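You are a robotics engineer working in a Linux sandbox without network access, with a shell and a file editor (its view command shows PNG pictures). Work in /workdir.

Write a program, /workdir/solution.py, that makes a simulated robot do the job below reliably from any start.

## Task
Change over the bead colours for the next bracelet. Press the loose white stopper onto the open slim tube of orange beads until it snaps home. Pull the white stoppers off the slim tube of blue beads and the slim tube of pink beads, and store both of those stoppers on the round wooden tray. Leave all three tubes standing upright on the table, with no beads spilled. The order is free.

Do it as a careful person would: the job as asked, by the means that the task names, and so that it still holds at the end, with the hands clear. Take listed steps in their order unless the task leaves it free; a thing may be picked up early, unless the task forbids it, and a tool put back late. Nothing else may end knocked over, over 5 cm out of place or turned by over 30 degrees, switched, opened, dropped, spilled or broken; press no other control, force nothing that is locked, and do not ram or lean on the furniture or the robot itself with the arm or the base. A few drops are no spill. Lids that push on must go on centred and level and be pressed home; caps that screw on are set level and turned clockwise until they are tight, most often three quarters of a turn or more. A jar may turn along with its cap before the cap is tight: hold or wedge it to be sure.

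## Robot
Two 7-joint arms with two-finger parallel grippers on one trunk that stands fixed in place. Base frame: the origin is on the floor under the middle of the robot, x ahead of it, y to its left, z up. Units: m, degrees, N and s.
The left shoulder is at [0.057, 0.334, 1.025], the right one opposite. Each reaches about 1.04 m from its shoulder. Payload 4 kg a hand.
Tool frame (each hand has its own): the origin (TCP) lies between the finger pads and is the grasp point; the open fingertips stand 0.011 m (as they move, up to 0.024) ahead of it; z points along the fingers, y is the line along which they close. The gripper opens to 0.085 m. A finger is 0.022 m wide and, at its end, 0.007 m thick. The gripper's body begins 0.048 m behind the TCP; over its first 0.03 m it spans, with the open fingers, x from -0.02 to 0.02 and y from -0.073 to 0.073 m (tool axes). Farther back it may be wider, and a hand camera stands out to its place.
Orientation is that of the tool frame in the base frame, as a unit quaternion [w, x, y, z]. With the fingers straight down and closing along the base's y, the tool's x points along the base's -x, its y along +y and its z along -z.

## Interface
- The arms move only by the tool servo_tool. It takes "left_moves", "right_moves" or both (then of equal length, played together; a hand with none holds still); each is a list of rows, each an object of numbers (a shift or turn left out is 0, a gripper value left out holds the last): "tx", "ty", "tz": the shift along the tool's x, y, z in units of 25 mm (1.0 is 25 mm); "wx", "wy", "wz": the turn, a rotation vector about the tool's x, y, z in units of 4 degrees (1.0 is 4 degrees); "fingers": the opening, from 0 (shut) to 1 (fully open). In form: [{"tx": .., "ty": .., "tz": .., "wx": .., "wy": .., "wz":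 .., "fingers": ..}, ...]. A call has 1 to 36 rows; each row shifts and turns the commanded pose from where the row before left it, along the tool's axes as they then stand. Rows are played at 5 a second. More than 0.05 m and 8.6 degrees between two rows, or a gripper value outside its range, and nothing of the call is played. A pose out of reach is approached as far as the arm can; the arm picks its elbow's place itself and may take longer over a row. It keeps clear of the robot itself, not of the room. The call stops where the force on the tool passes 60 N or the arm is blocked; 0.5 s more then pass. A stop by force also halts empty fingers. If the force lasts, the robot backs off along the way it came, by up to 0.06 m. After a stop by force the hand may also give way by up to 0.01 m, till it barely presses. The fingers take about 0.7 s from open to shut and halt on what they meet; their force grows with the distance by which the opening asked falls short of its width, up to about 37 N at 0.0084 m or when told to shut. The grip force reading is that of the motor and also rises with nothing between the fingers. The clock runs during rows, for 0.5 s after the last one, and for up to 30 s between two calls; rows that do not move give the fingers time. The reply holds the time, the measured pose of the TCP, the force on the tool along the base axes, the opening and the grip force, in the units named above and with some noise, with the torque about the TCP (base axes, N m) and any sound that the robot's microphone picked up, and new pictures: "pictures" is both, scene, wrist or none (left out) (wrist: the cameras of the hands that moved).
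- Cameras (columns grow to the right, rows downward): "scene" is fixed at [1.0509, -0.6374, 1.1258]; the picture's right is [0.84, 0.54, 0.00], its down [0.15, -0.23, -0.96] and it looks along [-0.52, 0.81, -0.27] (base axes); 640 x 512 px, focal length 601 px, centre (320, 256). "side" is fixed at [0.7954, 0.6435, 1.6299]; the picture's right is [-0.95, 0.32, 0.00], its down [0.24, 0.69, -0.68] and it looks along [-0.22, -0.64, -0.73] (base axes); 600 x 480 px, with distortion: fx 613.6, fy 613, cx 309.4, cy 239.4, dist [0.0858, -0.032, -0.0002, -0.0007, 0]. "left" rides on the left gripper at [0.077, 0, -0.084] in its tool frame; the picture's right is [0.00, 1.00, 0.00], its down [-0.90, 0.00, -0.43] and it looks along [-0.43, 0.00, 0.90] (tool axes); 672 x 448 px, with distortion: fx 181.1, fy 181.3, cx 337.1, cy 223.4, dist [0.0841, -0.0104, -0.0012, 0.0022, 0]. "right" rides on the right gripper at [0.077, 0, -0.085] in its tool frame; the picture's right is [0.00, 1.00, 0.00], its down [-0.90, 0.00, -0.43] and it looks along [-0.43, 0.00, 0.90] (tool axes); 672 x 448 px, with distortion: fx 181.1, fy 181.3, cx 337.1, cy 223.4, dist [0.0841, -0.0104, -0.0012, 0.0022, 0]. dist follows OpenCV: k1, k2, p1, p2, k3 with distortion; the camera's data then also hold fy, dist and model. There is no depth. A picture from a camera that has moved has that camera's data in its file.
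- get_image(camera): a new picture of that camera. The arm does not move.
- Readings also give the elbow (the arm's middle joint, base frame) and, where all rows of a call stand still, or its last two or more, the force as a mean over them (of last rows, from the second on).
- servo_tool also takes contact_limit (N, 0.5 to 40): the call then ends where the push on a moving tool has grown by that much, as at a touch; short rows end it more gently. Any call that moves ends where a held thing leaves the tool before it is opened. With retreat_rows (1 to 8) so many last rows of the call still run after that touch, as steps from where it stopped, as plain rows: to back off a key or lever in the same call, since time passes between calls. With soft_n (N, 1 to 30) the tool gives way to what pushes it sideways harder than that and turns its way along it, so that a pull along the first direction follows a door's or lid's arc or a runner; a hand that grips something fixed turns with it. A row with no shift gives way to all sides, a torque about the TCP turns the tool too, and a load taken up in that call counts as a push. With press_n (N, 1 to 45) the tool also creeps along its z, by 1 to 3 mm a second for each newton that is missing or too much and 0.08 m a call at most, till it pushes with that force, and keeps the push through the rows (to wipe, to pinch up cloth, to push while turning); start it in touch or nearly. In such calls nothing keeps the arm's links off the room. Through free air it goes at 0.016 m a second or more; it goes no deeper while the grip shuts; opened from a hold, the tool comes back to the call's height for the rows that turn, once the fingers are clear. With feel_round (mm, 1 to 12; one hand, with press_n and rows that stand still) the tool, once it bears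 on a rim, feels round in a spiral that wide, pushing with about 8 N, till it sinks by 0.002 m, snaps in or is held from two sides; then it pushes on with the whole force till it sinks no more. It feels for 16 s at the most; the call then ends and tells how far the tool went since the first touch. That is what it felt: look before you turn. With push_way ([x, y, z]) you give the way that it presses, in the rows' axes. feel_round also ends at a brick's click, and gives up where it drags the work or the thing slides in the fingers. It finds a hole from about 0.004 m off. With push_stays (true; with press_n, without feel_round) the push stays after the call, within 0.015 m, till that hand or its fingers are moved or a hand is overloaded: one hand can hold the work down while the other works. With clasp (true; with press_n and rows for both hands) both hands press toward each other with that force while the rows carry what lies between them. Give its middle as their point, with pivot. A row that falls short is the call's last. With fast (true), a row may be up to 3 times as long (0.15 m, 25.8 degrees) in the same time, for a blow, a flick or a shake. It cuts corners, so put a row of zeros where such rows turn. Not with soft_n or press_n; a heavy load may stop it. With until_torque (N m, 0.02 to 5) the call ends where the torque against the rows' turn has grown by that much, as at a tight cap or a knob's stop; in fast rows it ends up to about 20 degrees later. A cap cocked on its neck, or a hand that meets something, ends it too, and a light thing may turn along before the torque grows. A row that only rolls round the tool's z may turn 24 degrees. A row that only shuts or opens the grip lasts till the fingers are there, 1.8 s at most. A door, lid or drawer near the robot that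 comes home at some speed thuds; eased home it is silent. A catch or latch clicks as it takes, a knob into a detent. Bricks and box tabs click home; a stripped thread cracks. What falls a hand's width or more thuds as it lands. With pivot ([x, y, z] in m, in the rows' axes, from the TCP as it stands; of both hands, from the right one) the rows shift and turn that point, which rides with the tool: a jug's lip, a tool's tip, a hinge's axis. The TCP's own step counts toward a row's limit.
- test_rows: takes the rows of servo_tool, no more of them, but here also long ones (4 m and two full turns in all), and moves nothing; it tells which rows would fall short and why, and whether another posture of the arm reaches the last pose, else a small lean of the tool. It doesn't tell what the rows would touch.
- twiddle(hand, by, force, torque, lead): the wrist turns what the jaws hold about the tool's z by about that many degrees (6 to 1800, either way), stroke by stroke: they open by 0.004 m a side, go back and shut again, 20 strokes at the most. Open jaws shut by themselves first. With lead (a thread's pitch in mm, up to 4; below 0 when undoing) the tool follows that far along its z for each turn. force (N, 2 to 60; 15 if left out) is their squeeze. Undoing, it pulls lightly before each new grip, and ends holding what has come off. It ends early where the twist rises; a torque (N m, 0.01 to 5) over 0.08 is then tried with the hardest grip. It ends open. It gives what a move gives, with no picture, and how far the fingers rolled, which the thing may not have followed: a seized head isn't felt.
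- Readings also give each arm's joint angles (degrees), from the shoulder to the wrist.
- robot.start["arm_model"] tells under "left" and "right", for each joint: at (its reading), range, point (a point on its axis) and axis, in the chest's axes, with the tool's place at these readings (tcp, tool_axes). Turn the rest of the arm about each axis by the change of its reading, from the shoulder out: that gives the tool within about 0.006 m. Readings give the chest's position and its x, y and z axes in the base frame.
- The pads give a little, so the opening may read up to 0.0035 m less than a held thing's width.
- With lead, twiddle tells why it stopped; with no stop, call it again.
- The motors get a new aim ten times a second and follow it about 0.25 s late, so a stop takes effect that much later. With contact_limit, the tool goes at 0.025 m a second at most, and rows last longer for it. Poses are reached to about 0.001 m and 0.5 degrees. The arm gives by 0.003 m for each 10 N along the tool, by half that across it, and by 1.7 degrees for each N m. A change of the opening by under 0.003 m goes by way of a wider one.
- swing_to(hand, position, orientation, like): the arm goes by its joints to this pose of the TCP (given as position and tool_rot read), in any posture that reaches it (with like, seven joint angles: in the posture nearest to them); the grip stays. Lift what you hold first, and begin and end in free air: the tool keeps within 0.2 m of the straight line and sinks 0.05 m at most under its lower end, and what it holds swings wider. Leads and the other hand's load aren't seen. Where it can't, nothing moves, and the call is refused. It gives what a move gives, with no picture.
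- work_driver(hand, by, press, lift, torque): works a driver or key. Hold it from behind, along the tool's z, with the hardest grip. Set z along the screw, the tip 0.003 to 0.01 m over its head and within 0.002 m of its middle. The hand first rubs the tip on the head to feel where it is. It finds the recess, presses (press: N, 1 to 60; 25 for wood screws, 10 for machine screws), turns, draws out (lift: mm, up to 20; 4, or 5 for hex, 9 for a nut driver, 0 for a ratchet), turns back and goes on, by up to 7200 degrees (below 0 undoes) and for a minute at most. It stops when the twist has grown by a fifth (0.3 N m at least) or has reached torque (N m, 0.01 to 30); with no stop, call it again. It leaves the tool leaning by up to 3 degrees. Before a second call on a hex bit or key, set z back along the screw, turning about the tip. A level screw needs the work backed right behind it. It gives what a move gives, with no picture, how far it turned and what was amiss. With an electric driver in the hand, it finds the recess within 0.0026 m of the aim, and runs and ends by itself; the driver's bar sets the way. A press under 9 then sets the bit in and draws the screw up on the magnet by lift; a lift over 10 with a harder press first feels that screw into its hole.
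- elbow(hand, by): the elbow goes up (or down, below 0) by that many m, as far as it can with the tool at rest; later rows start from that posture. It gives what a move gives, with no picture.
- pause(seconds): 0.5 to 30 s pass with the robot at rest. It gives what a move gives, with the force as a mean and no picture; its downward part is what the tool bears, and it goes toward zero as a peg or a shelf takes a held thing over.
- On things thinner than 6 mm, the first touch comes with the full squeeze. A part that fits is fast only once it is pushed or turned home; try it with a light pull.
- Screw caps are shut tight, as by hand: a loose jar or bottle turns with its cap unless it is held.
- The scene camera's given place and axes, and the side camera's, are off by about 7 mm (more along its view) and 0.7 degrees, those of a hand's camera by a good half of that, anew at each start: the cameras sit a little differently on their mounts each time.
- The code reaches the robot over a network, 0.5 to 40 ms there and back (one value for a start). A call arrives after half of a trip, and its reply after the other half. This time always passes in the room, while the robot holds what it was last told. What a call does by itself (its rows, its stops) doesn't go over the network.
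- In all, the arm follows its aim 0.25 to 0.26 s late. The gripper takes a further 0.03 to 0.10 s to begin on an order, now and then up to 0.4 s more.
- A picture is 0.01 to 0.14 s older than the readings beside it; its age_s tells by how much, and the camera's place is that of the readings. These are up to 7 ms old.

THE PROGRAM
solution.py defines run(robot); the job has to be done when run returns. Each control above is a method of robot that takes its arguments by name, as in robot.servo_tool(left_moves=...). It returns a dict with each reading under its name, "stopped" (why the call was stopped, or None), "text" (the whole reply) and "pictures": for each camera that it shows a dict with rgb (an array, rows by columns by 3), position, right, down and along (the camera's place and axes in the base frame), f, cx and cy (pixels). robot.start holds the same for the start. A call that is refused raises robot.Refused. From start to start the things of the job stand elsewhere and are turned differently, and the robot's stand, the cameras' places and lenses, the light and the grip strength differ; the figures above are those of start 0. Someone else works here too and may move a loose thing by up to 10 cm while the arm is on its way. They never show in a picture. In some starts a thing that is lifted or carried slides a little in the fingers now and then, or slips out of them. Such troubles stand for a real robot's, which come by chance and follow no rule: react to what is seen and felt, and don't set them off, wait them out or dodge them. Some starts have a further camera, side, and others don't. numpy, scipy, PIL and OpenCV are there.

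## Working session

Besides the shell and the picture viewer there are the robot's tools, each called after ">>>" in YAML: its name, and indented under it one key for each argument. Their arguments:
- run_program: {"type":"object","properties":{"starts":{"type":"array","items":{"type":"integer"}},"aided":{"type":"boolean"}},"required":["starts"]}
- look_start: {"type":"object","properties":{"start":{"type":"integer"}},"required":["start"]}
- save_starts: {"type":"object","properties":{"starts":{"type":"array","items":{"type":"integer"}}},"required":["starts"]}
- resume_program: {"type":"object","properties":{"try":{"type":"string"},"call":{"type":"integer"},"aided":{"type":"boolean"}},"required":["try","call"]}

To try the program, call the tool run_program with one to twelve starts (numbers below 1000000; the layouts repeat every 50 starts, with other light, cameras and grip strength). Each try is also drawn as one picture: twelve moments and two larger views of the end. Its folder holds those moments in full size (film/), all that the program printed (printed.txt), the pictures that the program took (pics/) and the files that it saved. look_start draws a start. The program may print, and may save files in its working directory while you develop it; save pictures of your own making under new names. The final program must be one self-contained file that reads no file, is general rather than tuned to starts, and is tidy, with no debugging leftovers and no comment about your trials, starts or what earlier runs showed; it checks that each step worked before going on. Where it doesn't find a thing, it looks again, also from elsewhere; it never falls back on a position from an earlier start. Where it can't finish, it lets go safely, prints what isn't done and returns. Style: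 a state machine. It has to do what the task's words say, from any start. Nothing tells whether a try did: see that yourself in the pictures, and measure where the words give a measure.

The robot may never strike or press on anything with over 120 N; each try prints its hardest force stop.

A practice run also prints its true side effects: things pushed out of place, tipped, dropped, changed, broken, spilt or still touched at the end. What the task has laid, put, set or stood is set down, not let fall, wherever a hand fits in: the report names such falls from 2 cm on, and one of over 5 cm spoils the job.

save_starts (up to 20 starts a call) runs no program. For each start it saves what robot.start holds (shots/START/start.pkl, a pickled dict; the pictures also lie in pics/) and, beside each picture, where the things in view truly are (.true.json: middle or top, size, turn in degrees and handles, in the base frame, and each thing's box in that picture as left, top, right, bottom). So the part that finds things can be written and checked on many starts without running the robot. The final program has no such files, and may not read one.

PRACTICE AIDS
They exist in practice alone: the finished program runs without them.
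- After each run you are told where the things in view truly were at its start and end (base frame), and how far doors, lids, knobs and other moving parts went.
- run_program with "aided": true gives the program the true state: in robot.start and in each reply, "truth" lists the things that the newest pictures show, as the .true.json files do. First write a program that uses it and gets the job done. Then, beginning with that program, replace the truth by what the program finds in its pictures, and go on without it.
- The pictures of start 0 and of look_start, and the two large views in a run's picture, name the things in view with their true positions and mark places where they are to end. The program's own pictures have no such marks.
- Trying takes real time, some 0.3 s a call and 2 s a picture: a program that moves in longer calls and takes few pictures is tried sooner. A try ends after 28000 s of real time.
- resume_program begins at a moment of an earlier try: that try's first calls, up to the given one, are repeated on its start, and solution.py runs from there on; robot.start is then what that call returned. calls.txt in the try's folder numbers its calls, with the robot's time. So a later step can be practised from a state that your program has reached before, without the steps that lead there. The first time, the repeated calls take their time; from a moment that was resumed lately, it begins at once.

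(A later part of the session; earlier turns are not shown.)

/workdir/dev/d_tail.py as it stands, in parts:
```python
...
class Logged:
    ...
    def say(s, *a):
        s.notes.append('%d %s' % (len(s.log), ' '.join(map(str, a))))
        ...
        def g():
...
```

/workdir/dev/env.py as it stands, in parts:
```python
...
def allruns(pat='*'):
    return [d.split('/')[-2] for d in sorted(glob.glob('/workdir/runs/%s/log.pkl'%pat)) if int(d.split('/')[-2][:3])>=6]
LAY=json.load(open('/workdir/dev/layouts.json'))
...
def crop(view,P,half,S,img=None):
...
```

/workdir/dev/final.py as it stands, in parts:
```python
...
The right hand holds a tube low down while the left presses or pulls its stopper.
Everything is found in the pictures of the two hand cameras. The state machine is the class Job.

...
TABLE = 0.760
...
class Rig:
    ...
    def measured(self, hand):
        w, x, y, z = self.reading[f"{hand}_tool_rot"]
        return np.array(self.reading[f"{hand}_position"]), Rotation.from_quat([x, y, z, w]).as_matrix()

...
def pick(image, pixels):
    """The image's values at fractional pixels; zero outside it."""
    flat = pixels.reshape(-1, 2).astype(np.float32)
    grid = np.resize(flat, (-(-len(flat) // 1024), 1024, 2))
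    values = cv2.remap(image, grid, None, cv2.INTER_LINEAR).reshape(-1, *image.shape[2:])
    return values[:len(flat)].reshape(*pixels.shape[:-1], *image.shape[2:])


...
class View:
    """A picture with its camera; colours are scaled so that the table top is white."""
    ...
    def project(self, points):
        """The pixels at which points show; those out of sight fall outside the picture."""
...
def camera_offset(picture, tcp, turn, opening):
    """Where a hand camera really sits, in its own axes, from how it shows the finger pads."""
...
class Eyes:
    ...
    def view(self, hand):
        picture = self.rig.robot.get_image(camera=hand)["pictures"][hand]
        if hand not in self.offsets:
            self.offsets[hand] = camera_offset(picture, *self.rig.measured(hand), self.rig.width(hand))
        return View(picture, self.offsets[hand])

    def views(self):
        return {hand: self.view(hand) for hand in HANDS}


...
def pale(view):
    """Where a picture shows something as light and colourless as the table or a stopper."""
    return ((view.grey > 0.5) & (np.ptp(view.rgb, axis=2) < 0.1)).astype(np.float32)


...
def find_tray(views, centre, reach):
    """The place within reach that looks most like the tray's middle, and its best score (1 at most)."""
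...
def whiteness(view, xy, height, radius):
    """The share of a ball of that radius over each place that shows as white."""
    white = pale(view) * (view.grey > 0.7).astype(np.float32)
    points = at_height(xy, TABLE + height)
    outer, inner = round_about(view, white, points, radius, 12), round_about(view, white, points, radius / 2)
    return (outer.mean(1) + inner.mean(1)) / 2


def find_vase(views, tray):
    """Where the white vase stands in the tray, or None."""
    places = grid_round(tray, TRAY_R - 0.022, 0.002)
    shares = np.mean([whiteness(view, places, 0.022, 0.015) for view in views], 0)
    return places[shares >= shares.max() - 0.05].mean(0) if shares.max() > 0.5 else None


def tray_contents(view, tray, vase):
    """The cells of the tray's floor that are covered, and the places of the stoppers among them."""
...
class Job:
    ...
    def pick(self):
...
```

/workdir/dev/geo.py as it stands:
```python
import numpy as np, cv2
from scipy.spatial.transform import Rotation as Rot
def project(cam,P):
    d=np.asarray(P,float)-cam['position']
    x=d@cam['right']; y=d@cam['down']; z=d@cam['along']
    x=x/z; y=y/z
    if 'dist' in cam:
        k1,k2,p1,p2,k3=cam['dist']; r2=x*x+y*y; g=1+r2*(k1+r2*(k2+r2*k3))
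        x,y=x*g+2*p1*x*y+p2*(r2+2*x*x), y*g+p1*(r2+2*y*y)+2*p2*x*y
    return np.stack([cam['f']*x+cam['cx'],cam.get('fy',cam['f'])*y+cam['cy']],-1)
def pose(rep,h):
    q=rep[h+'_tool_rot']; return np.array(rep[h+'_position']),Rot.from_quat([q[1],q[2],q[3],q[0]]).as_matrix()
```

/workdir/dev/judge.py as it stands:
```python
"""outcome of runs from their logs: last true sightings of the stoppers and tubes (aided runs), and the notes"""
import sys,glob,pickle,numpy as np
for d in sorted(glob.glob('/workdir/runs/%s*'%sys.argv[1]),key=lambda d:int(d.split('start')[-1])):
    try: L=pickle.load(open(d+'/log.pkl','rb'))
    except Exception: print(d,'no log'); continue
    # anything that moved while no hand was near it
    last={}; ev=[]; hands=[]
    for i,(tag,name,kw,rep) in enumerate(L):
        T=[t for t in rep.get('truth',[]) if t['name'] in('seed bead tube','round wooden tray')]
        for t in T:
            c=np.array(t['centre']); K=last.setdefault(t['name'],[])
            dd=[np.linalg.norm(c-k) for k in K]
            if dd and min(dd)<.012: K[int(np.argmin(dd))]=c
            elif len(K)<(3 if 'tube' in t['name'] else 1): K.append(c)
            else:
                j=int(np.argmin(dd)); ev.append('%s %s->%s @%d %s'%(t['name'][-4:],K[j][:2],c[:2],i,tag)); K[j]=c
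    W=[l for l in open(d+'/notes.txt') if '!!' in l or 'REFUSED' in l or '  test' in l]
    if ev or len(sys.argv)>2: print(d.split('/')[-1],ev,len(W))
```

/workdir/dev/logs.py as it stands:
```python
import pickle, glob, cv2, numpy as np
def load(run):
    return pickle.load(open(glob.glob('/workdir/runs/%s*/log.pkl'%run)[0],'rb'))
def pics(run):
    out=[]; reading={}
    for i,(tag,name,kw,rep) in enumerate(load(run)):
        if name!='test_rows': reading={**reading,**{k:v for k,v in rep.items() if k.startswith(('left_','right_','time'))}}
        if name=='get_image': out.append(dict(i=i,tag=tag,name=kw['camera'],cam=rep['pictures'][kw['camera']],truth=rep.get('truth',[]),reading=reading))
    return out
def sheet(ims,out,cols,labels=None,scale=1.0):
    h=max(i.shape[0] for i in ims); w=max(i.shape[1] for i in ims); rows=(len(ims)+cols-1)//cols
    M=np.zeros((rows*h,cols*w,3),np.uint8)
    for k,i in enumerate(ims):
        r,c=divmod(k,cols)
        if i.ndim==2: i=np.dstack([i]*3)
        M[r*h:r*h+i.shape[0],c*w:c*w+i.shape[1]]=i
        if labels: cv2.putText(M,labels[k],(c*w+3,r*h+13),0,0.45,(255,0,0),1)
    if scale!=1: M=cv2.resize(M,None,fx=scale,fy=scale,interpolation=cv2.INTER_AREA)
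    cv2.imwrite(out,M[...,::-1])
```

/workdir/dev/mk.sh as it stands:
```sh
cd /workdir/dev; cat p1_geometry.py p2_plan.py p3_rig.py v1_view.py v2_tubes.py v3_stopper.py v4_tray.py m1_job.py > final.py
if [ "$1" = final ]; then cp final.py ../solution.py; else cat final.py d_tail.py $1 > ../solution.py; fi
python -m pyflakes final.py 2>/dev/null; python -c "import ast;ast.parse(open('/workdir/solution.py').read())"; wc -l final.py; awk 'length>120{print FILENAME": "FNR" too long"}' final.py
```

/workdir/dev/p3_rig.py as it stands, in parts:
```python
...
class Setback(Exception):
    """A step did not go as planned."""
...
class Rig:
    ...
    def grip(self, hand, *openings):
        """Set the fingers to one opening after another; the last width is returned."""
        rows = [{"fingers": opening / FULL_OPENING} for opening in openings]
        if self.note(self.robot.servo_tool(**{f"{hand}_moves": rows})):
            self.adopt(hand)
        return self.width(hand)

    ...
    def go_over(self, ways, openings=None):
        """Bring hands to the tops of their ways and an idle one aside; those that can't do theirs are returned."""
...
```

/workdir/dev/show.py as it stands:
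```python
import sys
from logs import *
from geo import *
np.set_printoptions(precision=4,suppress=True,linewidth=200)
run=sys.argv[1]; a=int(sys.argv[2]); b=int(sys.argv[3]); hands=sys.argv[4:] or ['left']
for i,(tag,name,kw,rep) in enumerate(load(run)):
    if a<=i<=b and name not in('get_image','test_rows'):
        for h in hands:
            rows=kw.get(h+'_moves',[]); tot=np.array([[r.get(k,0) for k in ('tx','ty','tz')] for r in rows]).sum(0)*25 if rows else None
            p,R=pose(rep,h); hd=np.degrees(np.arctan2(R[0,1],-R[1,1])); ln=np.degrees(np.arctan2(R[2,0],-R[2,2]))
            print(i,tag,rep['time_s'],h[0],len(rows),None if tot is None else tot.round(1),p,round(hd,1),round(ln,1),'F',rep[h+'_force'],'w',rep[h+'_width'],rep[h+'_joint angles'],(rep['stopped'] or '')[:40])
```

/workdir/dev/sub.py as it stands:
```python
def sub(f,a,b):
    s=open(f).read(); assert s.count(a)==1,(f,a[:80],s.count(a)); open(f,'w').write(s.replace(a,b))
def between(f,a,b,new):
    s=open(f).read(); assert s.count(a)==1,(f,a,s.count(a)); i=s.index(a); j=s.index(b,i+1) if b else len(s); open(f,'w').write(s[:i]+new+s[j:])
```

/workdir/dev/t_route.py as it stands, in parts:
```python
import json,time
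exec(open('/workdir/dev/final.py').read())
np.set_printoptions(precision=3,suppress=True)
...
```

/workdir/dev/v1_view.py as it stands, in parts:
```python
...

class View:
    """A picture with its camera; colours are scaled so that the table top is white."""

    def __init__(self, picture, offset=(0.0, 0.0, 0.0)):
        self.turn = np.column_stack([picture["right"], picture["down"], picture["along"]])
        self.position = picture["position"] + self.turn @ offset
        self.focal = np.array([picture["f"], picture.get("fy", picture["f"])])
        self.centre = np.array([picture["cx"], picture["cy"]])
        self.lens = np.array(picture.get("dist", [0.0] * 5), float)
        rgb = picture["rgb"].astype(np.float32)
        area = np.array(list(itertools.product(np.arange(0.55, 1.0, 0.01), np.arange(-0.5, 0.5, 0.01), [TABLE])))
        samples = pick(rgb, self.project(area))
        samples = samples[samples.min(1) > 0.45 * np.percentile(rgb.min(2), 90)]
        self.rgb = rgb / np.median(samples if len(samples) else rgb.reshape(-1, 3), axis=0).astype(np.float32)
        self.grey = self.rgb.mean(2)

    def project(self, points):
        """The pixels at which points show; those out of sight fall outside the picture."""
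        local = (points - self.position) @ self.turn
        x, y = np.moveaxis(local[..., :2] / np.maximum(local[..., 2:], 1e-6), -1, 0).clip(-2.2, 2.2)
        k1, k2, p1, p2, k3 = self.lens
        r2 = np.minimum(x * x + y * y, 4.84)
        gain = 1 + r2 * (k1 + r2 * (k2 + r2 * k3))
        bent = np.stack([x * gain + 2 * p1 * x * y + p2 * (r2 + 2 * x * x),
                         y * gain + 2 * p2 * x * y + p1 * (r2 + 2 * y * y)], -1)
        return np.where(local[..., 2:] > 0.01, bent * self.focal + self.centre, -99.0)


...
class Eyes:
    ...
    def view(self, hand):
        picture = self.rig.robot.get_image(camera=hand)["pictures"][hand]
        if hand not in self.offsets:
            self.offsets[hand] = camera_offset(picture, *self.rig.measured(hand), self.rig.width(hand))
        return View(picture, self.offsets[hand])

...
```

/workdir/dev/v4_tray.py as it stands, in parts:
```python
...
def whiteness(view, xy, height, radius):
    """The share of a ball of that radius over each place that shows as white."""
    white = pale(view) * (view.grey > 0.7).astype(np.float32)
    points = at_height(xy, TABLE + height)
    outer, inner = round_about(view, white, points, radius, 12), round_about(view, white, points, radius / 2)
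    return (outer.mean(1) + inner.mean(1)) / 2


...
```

```bash
cd /workdir/dev; export OMP_NUM_THREADS=1; cat > audit.py <<'E'
"""sheet: for each run the last look at the tray and at the orange tube"""
import sys,re
from env import *
exec(open('/workdir/dev/final.py').read())
ims=[];labels=[]
for d in sorted(glob.glob('/workdir/runs/%s*/log.pkl'%sys.argv[1]),key=lambda d:int(d.split('/')[-2].split('start')[-1])):
    run=d.split('/')[-2]; P=pics(run+'/../'+run) if 0 else None
    L=pickle.load(open(d,'rb')); notes=open(d.replace('log.pkl','notes.txt')).read()
    s=[l for l in notes.split('\n') if ' survey -> ' in l][-1]
    num=lambda k:np.array(re.findall(r'-?\d+\.\d*',s.split(k)[1].split(']')[0]),float)
    tray=num('tray ')
    G=[(tag,kw['camera'],rep['pictures'][kw['camera']]) for tag,name,kw,rep in L if name=='get_image']
    T=[g for g in G if g[1]=='left' and np.linalg.norm(g[2]['position'][:2]-tray)<.19 and g[2]['position'][2]>1.0 and not g[0].startswith('end')]
    v=View(T[-1][2]); im,_=crop(v,[*tray,TABLE],56,2,T[-1][2]['rgb'])
    o=[rep for tag,name,kw,rep in L if name=='get_image'][-1]; v=View(G[-1][2])
    held=[l for l in notes.split('\n') if 'hold -> PRESS' in l][-1]; xy=np.array(re.findall(r'-?\d+\.\d*',held.split('[')[1].split(']')[0]),float)
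    im2,_=crop(v,[*xy,TABLE+.05],37,3,G[-1][2]['rgb'])
    ims.append(np.hstack([im[:222],im2[:,55:165]])); labels.append(run)
sheet(ims,'/workdir/dev/m1.png',4,labels)
E
python audit.py 011; python judge.py 011; cd ../runs; grep -A7 "hold -> PRESS" 011_start15/notes.txt | head -9 | cut -c1-200; tail -7 011_start14/notes.txt | cut -c1-200; cd ../dev; python show.py 011_start15 28 40 | cut -c1-150
```

```text
31 41.0 hold -> PRESS [ 0.5569 -0.2496] w 0.0185 (cpu 0.2)
31 41.0 press -> WITHDRAW  (cpu 0.0)
41    54.1 ['stopped in row 6 (left hand): the force on the tool changed by as much as was as']
42 55.9 lay_down -> WITHDRAW  (cpu 0.2)
48 61.9 find -> CHOOSE [0.598 0.009] rest 0 0 margin 0.14 (cpu 2.1)
48 61.9 choose -> INSPECT Grasp(hand='left', heading=(-0.0), pick=55.0, put=55.0, z=0.7662) (cpu 0.1)
54 69.4 inspect -> PICK [0.5973 0.0103] rest 0 0 margin 0.31 (cpu 0.7)
58 75.2 pick -> WITHDRAW Grip(hand='left', lean=(55.0), width=0.0199, level=True, head=([-0.009,  0.   ,  0.021])) (cpu 0.0)
--
89 119.5 hold -> PULL [0.753  0.1049] w 0.0183 (cpu 0.2)
93    125.8 ['heard: pop']
93 125.8 pull -> WITHDRAW Grip(hand='left', lean=(45.0), width=0.0201, level=True, head=([-0.0066, -0.    ,  0.0196])) (cpu 0.0)
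108    146.5 ['stopped in row 11 (left hand): the force on the tool changed by as much as was a']
114 154.0 store -> CHOOSE  (cpu 1.1)
123 165.2 find -> CHOOSE  (cpu 3.2)
134 174.9 check -> DONE  (cpu 0.9)
28 orange hold 38.0 l 1 [0.5 0.8 0.8] [ 0.5523 -0.2384  0.8883] -70.1 55.2 F [0.8, -0.3, -0.1] w 0.0188 [16.2, 56.9, -40.8, 89.2, 11.3, -4.6, 31.5] 
29 orange hold 39.5 l 0 None [ 0.5526 -0.2383  0.8883] -70.1 55.2 F [0.4, -0.5, -0.4] w 0.0188 [16.2, 56.9, -40.8, 89.2, 11.3, -4.6, 31.5] 
30 orange hold 41.0 l 0 None [ 0.5525 -0.2383  0.8883] -70.1 55.2 F [-0.6, -0.3, 0.1] w 0.0188 [16.2, 56.9, -40.8, 89.2, 11.3, -4.6, 31.5] 
31 orange withdraw 42.9 l 0 None [ 0.5525 -0.2383  0.8883] -70.1 55.2 F [-0.2, 0.4, 0.2] w 0.0188 [16.2, 56.9, -40.8, 89.2, 11.3, -4.6, 31.5] 
32 orange withdraw 44.5 l 0 None [ 0.5526 -0.2383  0.8882] -70.1 55.2 F [0.5, -0.5, -0.3] w 0.0188 [16.2, 56.9, -40.8, 89.2, 11.3, -4.6, 31.5] 
33 orange withdraw 46.4 l 7 [ 42.8   0.  -30. ] [ 0.5534 -0.2386  0.9399] -70.0 54.9 F [-0.1, -0.7, 0.1] w 0.0188 [15.7, 51.8, -42.0, 87.3, 9.8, 1.7, 
35 orange lay_down 49.4 l 12 [ -68.3 -203.4  -97.5] [0.5863 0.0099 0.941 ] 0.4 54.9 F [0.4, 1.0, -0.5] w 0.0188 [65.2, 35.3, 22.7, 110.5, -84.4, -26.9
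38 orange lay_down 51.4 l 7 [-106.7    0.    74.7] [0.586  0.0087 0.8087] -0.2 54.9 F [0.4, -0.4, -0.4] w 0.0188 [59.8, 52.0, 15.0, 112.1, -58.9, -35.
39 orange lay_down 52.4 l 2 [-9.   0.   6.3] [0.5862 0.0101 0.7993] -0.1 54.9 F [-0.1, 0.3, -0.2] w 0.0188 [59.3, 53.3, 14.5, 112.0, -57.6, -36.5, 7.8
40 orange lay_down 54.1 l 11 [-12.3   0.    8.6] [0.5862 0.01   0.7948] -0.1 54.9 F [0.5, -1.1, 1.1] w 0.0188 [59.1, 53.9, 14.2, 112.0, -57.0, -36.9, 
```

View /workdir/dev/m1.png

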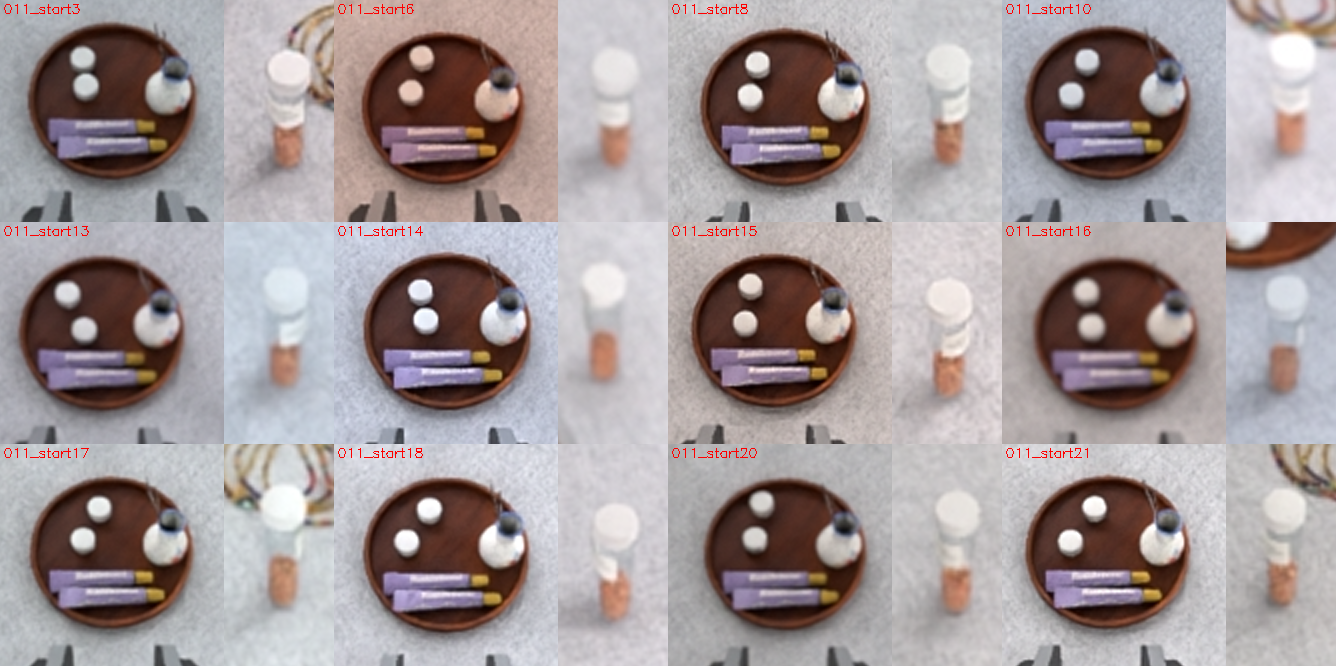

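```bash
cd /workdir/dev; export OMP_NUM_THREADS=1; cat > t_count.py <<'E'
import sys
from env import *
exec(open('/workdir/dev/final.py').read())
np.set_printoptions(precision=2,suppress=True,linewidth=200)
import os
for d in sorted(sum([glob.glob('/workdir/runs/%s*/log.pkl'%a) for a in sys.argv[1:]],[])):
    run=d.split('/')[-2]; L=pickle.load(open(d,'rb')); off=None; out=[]; reading={}
    tray=np.array(LAY[str(int(run.split('start')[1])%50)]['tray'][:2])
    for tag,name,kw,rep in L:
        if name!='test_rows': reading={**reading,**{k:v for k,v in rep.items() if k.startswith(('left_','right_'))}}
        if name=='get_image' and kw['camera']=='left':
            pic=rep['pictures']['left']; t,R=toolpose(reading,'left')
            if off is None: off=camera_offset(pic,t,R,reading['left_width'])
            if abs(np.linalg.norm(t[:2]-tray)-.135)<.015 and abs(R[2,2]+np.cos(np.radians(42)))<.01:
                v=View(pic,off); c,s=find_tray([v],tray,.13); vase=find_vase([v],c); cells,st=tray_contents(v,c,vase)
                out.append('%s:%d%s'%(tag[0],len(st),[ (round(float(whiteness(v,x[None],.012,.006)[0]),2)) for x in st] if 0 else ''))
    print(run,' '.join(out)) if ' '.join(out)!='b:0 b:1 p:1 p:2' else None
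E
python t_count.py 009 010 011
```

```text
010_start6 
010_start8 
011_start14 b:0 b:1 p:1 p:1 p:2
```

```bash
cd /workdir/dev; export OMP_NUM_THREADS=1; cat > t_tmp.py <<'E'
from env import *
exec(open('/workdir/dev/final.py').read())
np.set_printoptions(precision=2,suppress=True,linewidth=200)
P=[p for p in views('011_start14',globals()) if p['name']=='left' and p['i'] in range(105,124)]
ims=[]
for p in P:
    v=p['view']; c,s=find_tray([v],p['tray'],.13)
    if s<.6: continue
    im,mark=crop(v,[*c,TABLE],56,3); ims.append(im); pl=pale(v)*(v.grey>.7)
    ims.append(crop(v,[*c,TABLE],56,3,(np.dstack([pl,np.ptp(v.rgb,axis=2)<.1,v.grey>.7])*255).astype(np.uint8))[0])
    print(p['i'],s)
sheet(ims,'m1.png',4)
E
python t_tmp.py
```

```text
113 0.7262234091758728
122 0.6993815004825592
```

View /workdir/dev/m1.png

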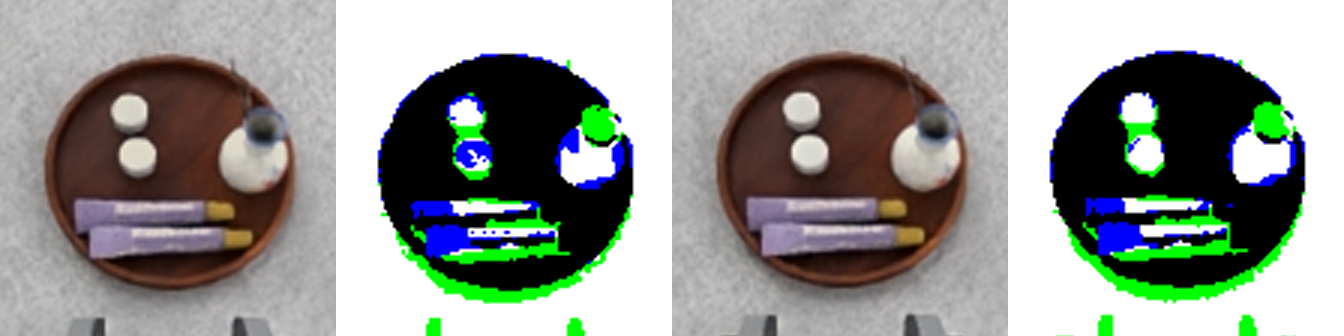

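```bash
cd /workdir/dev; export OMP_NUM_THREADS=1; cat > t_tmp.py <<'E'
from env import *
exec(open('/workdir/dev/final.py').read())
np.set_printoptions(precision=2,suppress=True,linewidth=200)
rows=[]
for run in allruns():
    if int(run[:3])<9: continue
    for p in views(run,globals()):
        v=p['view']
        for c,tilt in p['stoppers']:
            if tilt>3 or c[2]>.845 or .775<c[2]<.84: continue
            d=np.linalg.norm(c-v.position)
            if d>.42: continue
            top=c+[0,0,.006]; px=v.project(top)
            if not(5<px[0]<667 and 5<px[1]<443): continue
            col=pick(v.rgb,px[None])[0]
            if col.min()<.6: continue
            raw=pick(p['cam']['rgb'].astype(np.float32),px[None])[0]
            kind=0 if c[2]<.769 else 1 if c[2]<.775 else 2
            rows.append((kind,np.ptp(col),col[0]-col[2],col[2]-col[1],col[0]-col[1],col.mean(),raw.max(),d,run,p['i'],p['name']))
for k in range(3):
    A=np.array([r[1:8] for r in rows if r[0]==k]); print(k,len(A)); print(np.percentile(A,[0,1,5,50,95,99,100],axis=0))
for r in sorted(rows,key=lambda r:-r[1])[:14]: print(r[0],np.array(r[1:8]),*r[8:])
E
python t_tmp.py
```

```text
0 137
[[  0.02   0.02  -0.04  -0.01   0.85 171.95   0.15]
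 [  0.02   0.02  -0.04  -0.     0.91 178.37   0.15]
 [  0.02   0.02  -0.04  -0.     0.99 193.74   0.16]
 [  0.03   0.03  -0.03   0.01   1.11 224.56   0.29]
 [  0.05   0.05  -0.02   0.02   1.21 248.18   0.41]
 [  0.05   0.05  -0.02   0.02   1.22 254.86   0.42]
 [  0.07   0.07  -0.01   0.02   1.24 255.     0.42]]
1 153
[[  0.02   0.01  -0.08  -0.02   0.64 114.47   0.2 ]
 [  0.02   0.01  -0.06  -0.01   0.86 164.24   0.21]
 [  0.02   0.02  -0.04  -0.     1.05 195.97   0.21]
 [  0.04   0.04  -0.03   0.01   1.11 224.84   0.32]
 [  0.06   0.06  -0.02   0.02   1.17 253.38   0.37]
 [  0.08   0.08  -0.02   0.03   1.25 254.98   0.4 ]
 [  0.1    0.1   -0.02   0.03   1.3  255.     0.41]]
2 603
[[  0.    -0.04  -0.07  -0.05   0.6  122.59   0.11]
 [  0.01  -0.02  -0.04  -0.02   0.83 151.67   0.12]
 [  0.02   0.01  -0.04  -0.01   1.01 182.01   0.13]
 [  0.03   0.03  -0.03   0.01   1.12 221.12   0.27]
 [  0.04   0.04  -0.01   0.01   1.25 254.59   0.4 ]
 [  0.05   0.05   0.01   0.02   1.31 255.     0.41]
 [  0.1    0.1    0.03   0.05   1.35 255.     0.42]]
1 [  0.1    0.1   -0.08   0.02   1.12 254.62   0.31] 011_start14 113 left
2 [  0.1    0.1   -0.04   0.05   1.18 255.     0.33] 010_start11 41 left
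2 [  0.09   0.09  -0.07   0.02   1.19 255.     0.33] 011_start13 112 right
1 [  0.08   0.08  -0.06   0.02   1.07 175.53   0.41] 010_start5 82 right
1 [  0.08   0.08  -0.05   0.03   1.16 216.45   0.39] 009_start2 86 right
1 [  0.07   0.07  -0.05   0.02   1.1  254.94   0.33] 011_start14 113 left
1 [  0.07   0.07  -0.04   0.03   1.16 208.03   0.4 ] 010_start31 96 right
0 [  0.07   0.07  -0.04   0.02   1.05 212.81   0.41] 011_start6 32 right
2 [  0.07   0.07  -0.06   0.     1.29 255.     0.3 ] 009_start0 27 right
1 [  0.06   0.06  -0.04   0.03   1.12 253.53   0.32] 011_start14 77 left
1 [  0.06   0.06  -0.03   0.03   1.11 188.84   0.32] 010_start3 149 left
1 [  0.06   0.06  -0.04   0.02   1.19 200.5    0.36] 011_start13 77 right
2 [  0.06   0.06  -0.04   0.02   1.11 255.     0.39] 010_start39 155 left
0 [  0.06   0.06  -0.04   0.02   1.1  255.     0.41] 011_start6 28 right
```

```bash
cd /workdir/dev; export OMP_NUM_THREADS=1; python - <<'E'
from sub import *
sub('v1_view.py','''class View:
    """A picture with its camera; colours are scaled so that the table top is white."""
''','''IVORY = np.array([1.0, 0.992, 0.968], np.float32)  # white plastic, against the table top


class View:
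    """A picture with its camera; colours are scaled so that the table top is white, and what is overexposed ivory."""
''')
sub('v1_view.py','''        self.rgb = rgb / np.median(samples if len(samples) else rgb.reshape(-1, 3), axis=0).astype(np.float32)
''','''        scaled = rgb / np.median(samples if len(samples) else rgb.reshape(-1, 3), axis=0).astype(np.float32)
        self.rgb = np.where(rgb > 250, (scaled / IVORY).max(2, keepdims=True) * IVORY, scaled)
''')
sub('v4_tray.py','''    white = pale(view) * (view.grey > 0.7).astype(np.float32)
''','''    white = ((view.grey > 0.7) & (np.ptp(view.rgb, axis=2) < 0.13)).astype(np.float32)
''')
E
bash mk.sh; python t_count.py 009 010 011
cat > t_moved.py <<'E'
import sys,glob,pickle,numpy as np
for d in sorted(sum([glob.glob('/workdir/runs/%s*/log.pkl'%a) for a in sys.argv[1:]],[])):
    L=pickle.load(open(d,'rb')); seen={}; out=[]
    tray=[t for t in L[0][3].get('truth',[]) if t['name']=='round wooden tray']
    for i,(tag,name,kw,rep) in enumerate(L):
        for t in rep.get('truth',[]):
            if t['name']=='bead tube stopper':
                if tag in('start','orange survey','orange find','orange inspect') and i<22 and t['centre'][2]<.77 and tray:
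                    e=np.array(t['centre'][:2])-tray[0]['centre'][:2]+[.214,.151]
                    if np.linalg.norm(e)>.004: out.append(('loose',i,e.round(3)))
            elif t['name']!='seed bead tube' and tray: seen.setdefault(t['name'],set()).add(tuple(((np.array(t['centre'][:2])-tray[0]['centre'][:2])/.01).round().astype(int)))
    for n,s in seen.items(): G=globals().setdefault('ALL',{}).setdefault(n,{}); [G.setdefault(x,[]).append(d.split('/')[-2]) for x in s]
    if out: print(d,out[:2])
for n,G in ALL.items():
    common=[x for x in G if len(G[x])>=3]
    for x in G:
        if len(G[x])<3 and common and min(np.hypot(x[0]-c[0],x[1]-c[1]) for c in common)>1.5: print(n,x,G[x])
E
python t_moved.py 006 007 008 009 010 011
```

```text
1506 final.py
010_start6 
010_start8 
011_start14 b:0 b:1 p:1 p:2 p:2
small glass bead (np.int64(15), np.int64(2)) ['011_start13']
```

```bash
cd /workdir/dev; cat > h_drop.py <<'E'

def HOOK(job, robot):
    """development only: let the stopper fall on purpose, tilted"""
    rng = np.random.default_rng(int(abs(robot.start['left_position'][0]) * 1e4 + robot.start['pictures']['left']['rgb'].sum()) % 100000)
    left = {'orange': 1, 'blue': int(rng.random() < .6), 'pink': int(rng.random() < .3)}
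    def wrap(name):
        f = getattr(job, name)
        def g():
            if job.grip and job.grip.hand == UPPER and left[job.colour]:
                left[job.colour] -= 1; rig = job.rig; robot.tag = 'hook'
                xy = np.array([job.scene.edge + rng.uniform(.1, .2), rng.uniform(-.15, .25)])
                lean = rng.choice([5., -15., -25.])
                rig.go_over({UPPER: np.array([[*xy, .92, -40., lean]])})
                rig.grip(UPPER, .04, .04); rig.grip(UPPER, 0.0); robot.say('HOOK drop', xy, lean); robot.tag = ''
                raise Setback('test drop')
            return f()
        setattr(job, name, g)
    wrap('hold'); wrap('store')
E
bash mk.sh h_drop.py
cat > brief.py <<'E'
"""brief notes of a run with the true stopper beside each sighting"""
import sys,glob,pickle,re,numpy as np
for d in sorted(glob.glob('/workdir/runs/%s*/log.pkl'%sys.argv[1]),key=lambda d:int(d.split('/')[-2].split('start')[-1])):
    L=pickle.load(open(d,'rb')); print('==',d.split('/')[-2]); on=len(sys.argv)>2; out=[]
    for l in open(d.replace('log.pkl','notes.txt')):
        w=l.split(); i=int(w[0])
        def truth():
            for k in range(i-1,max(i-5,0),-1):
                T=[t for t in L[k][3].get('truth',[]) if t['name']=='bead tube stopper' and t['centre'][2]<.80]
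                xy=np.array(re.findall(r'-?\d+\.\d*',l.split('[')[1].split(']')[0]),float)
                if T: t=min(T,key=lambda t:np.linalg.norm(xy-t['centre'][:2])); return 'T%d/%dmm'%(t['tilt'],1000*np.linalg.norm(xy-t['centre'][:2]))
            return 'T?'
        if 'HOOK' in l: out.append('\n  DROP')
        elif '!!' in l: out.append('!!%s:%s'%(w[2],' '.join(w[3:9])))
        elif 'REFUSED' in l: out.append('REFUSED')
        elif ' test ' in l: out.append('(test)')
        elif '->' in l:
            s=w[2]
            if s in('find','inspect') and '[' in l: m=re.search(r'rest (\d+) (-?\d+) margin (\S+)',l); out.append('%s%d(%s,%s m%s %s)'%(s,i,m[1],m[2],m[3],truth()))
            elif s=='choose' and 'Grasp' in l: n=re.findall(r'-?\d+\.\d*',l.split('Grasp')[1]); out.append('[%s %d %d>%d]'%(l.split("'")[1][0],*map(float,n[:3])))
            elif s not in('choose','survey','recover','wake'): out.append(s)
    print(' '.join(out))
E
```

```text
1506 final.py
```

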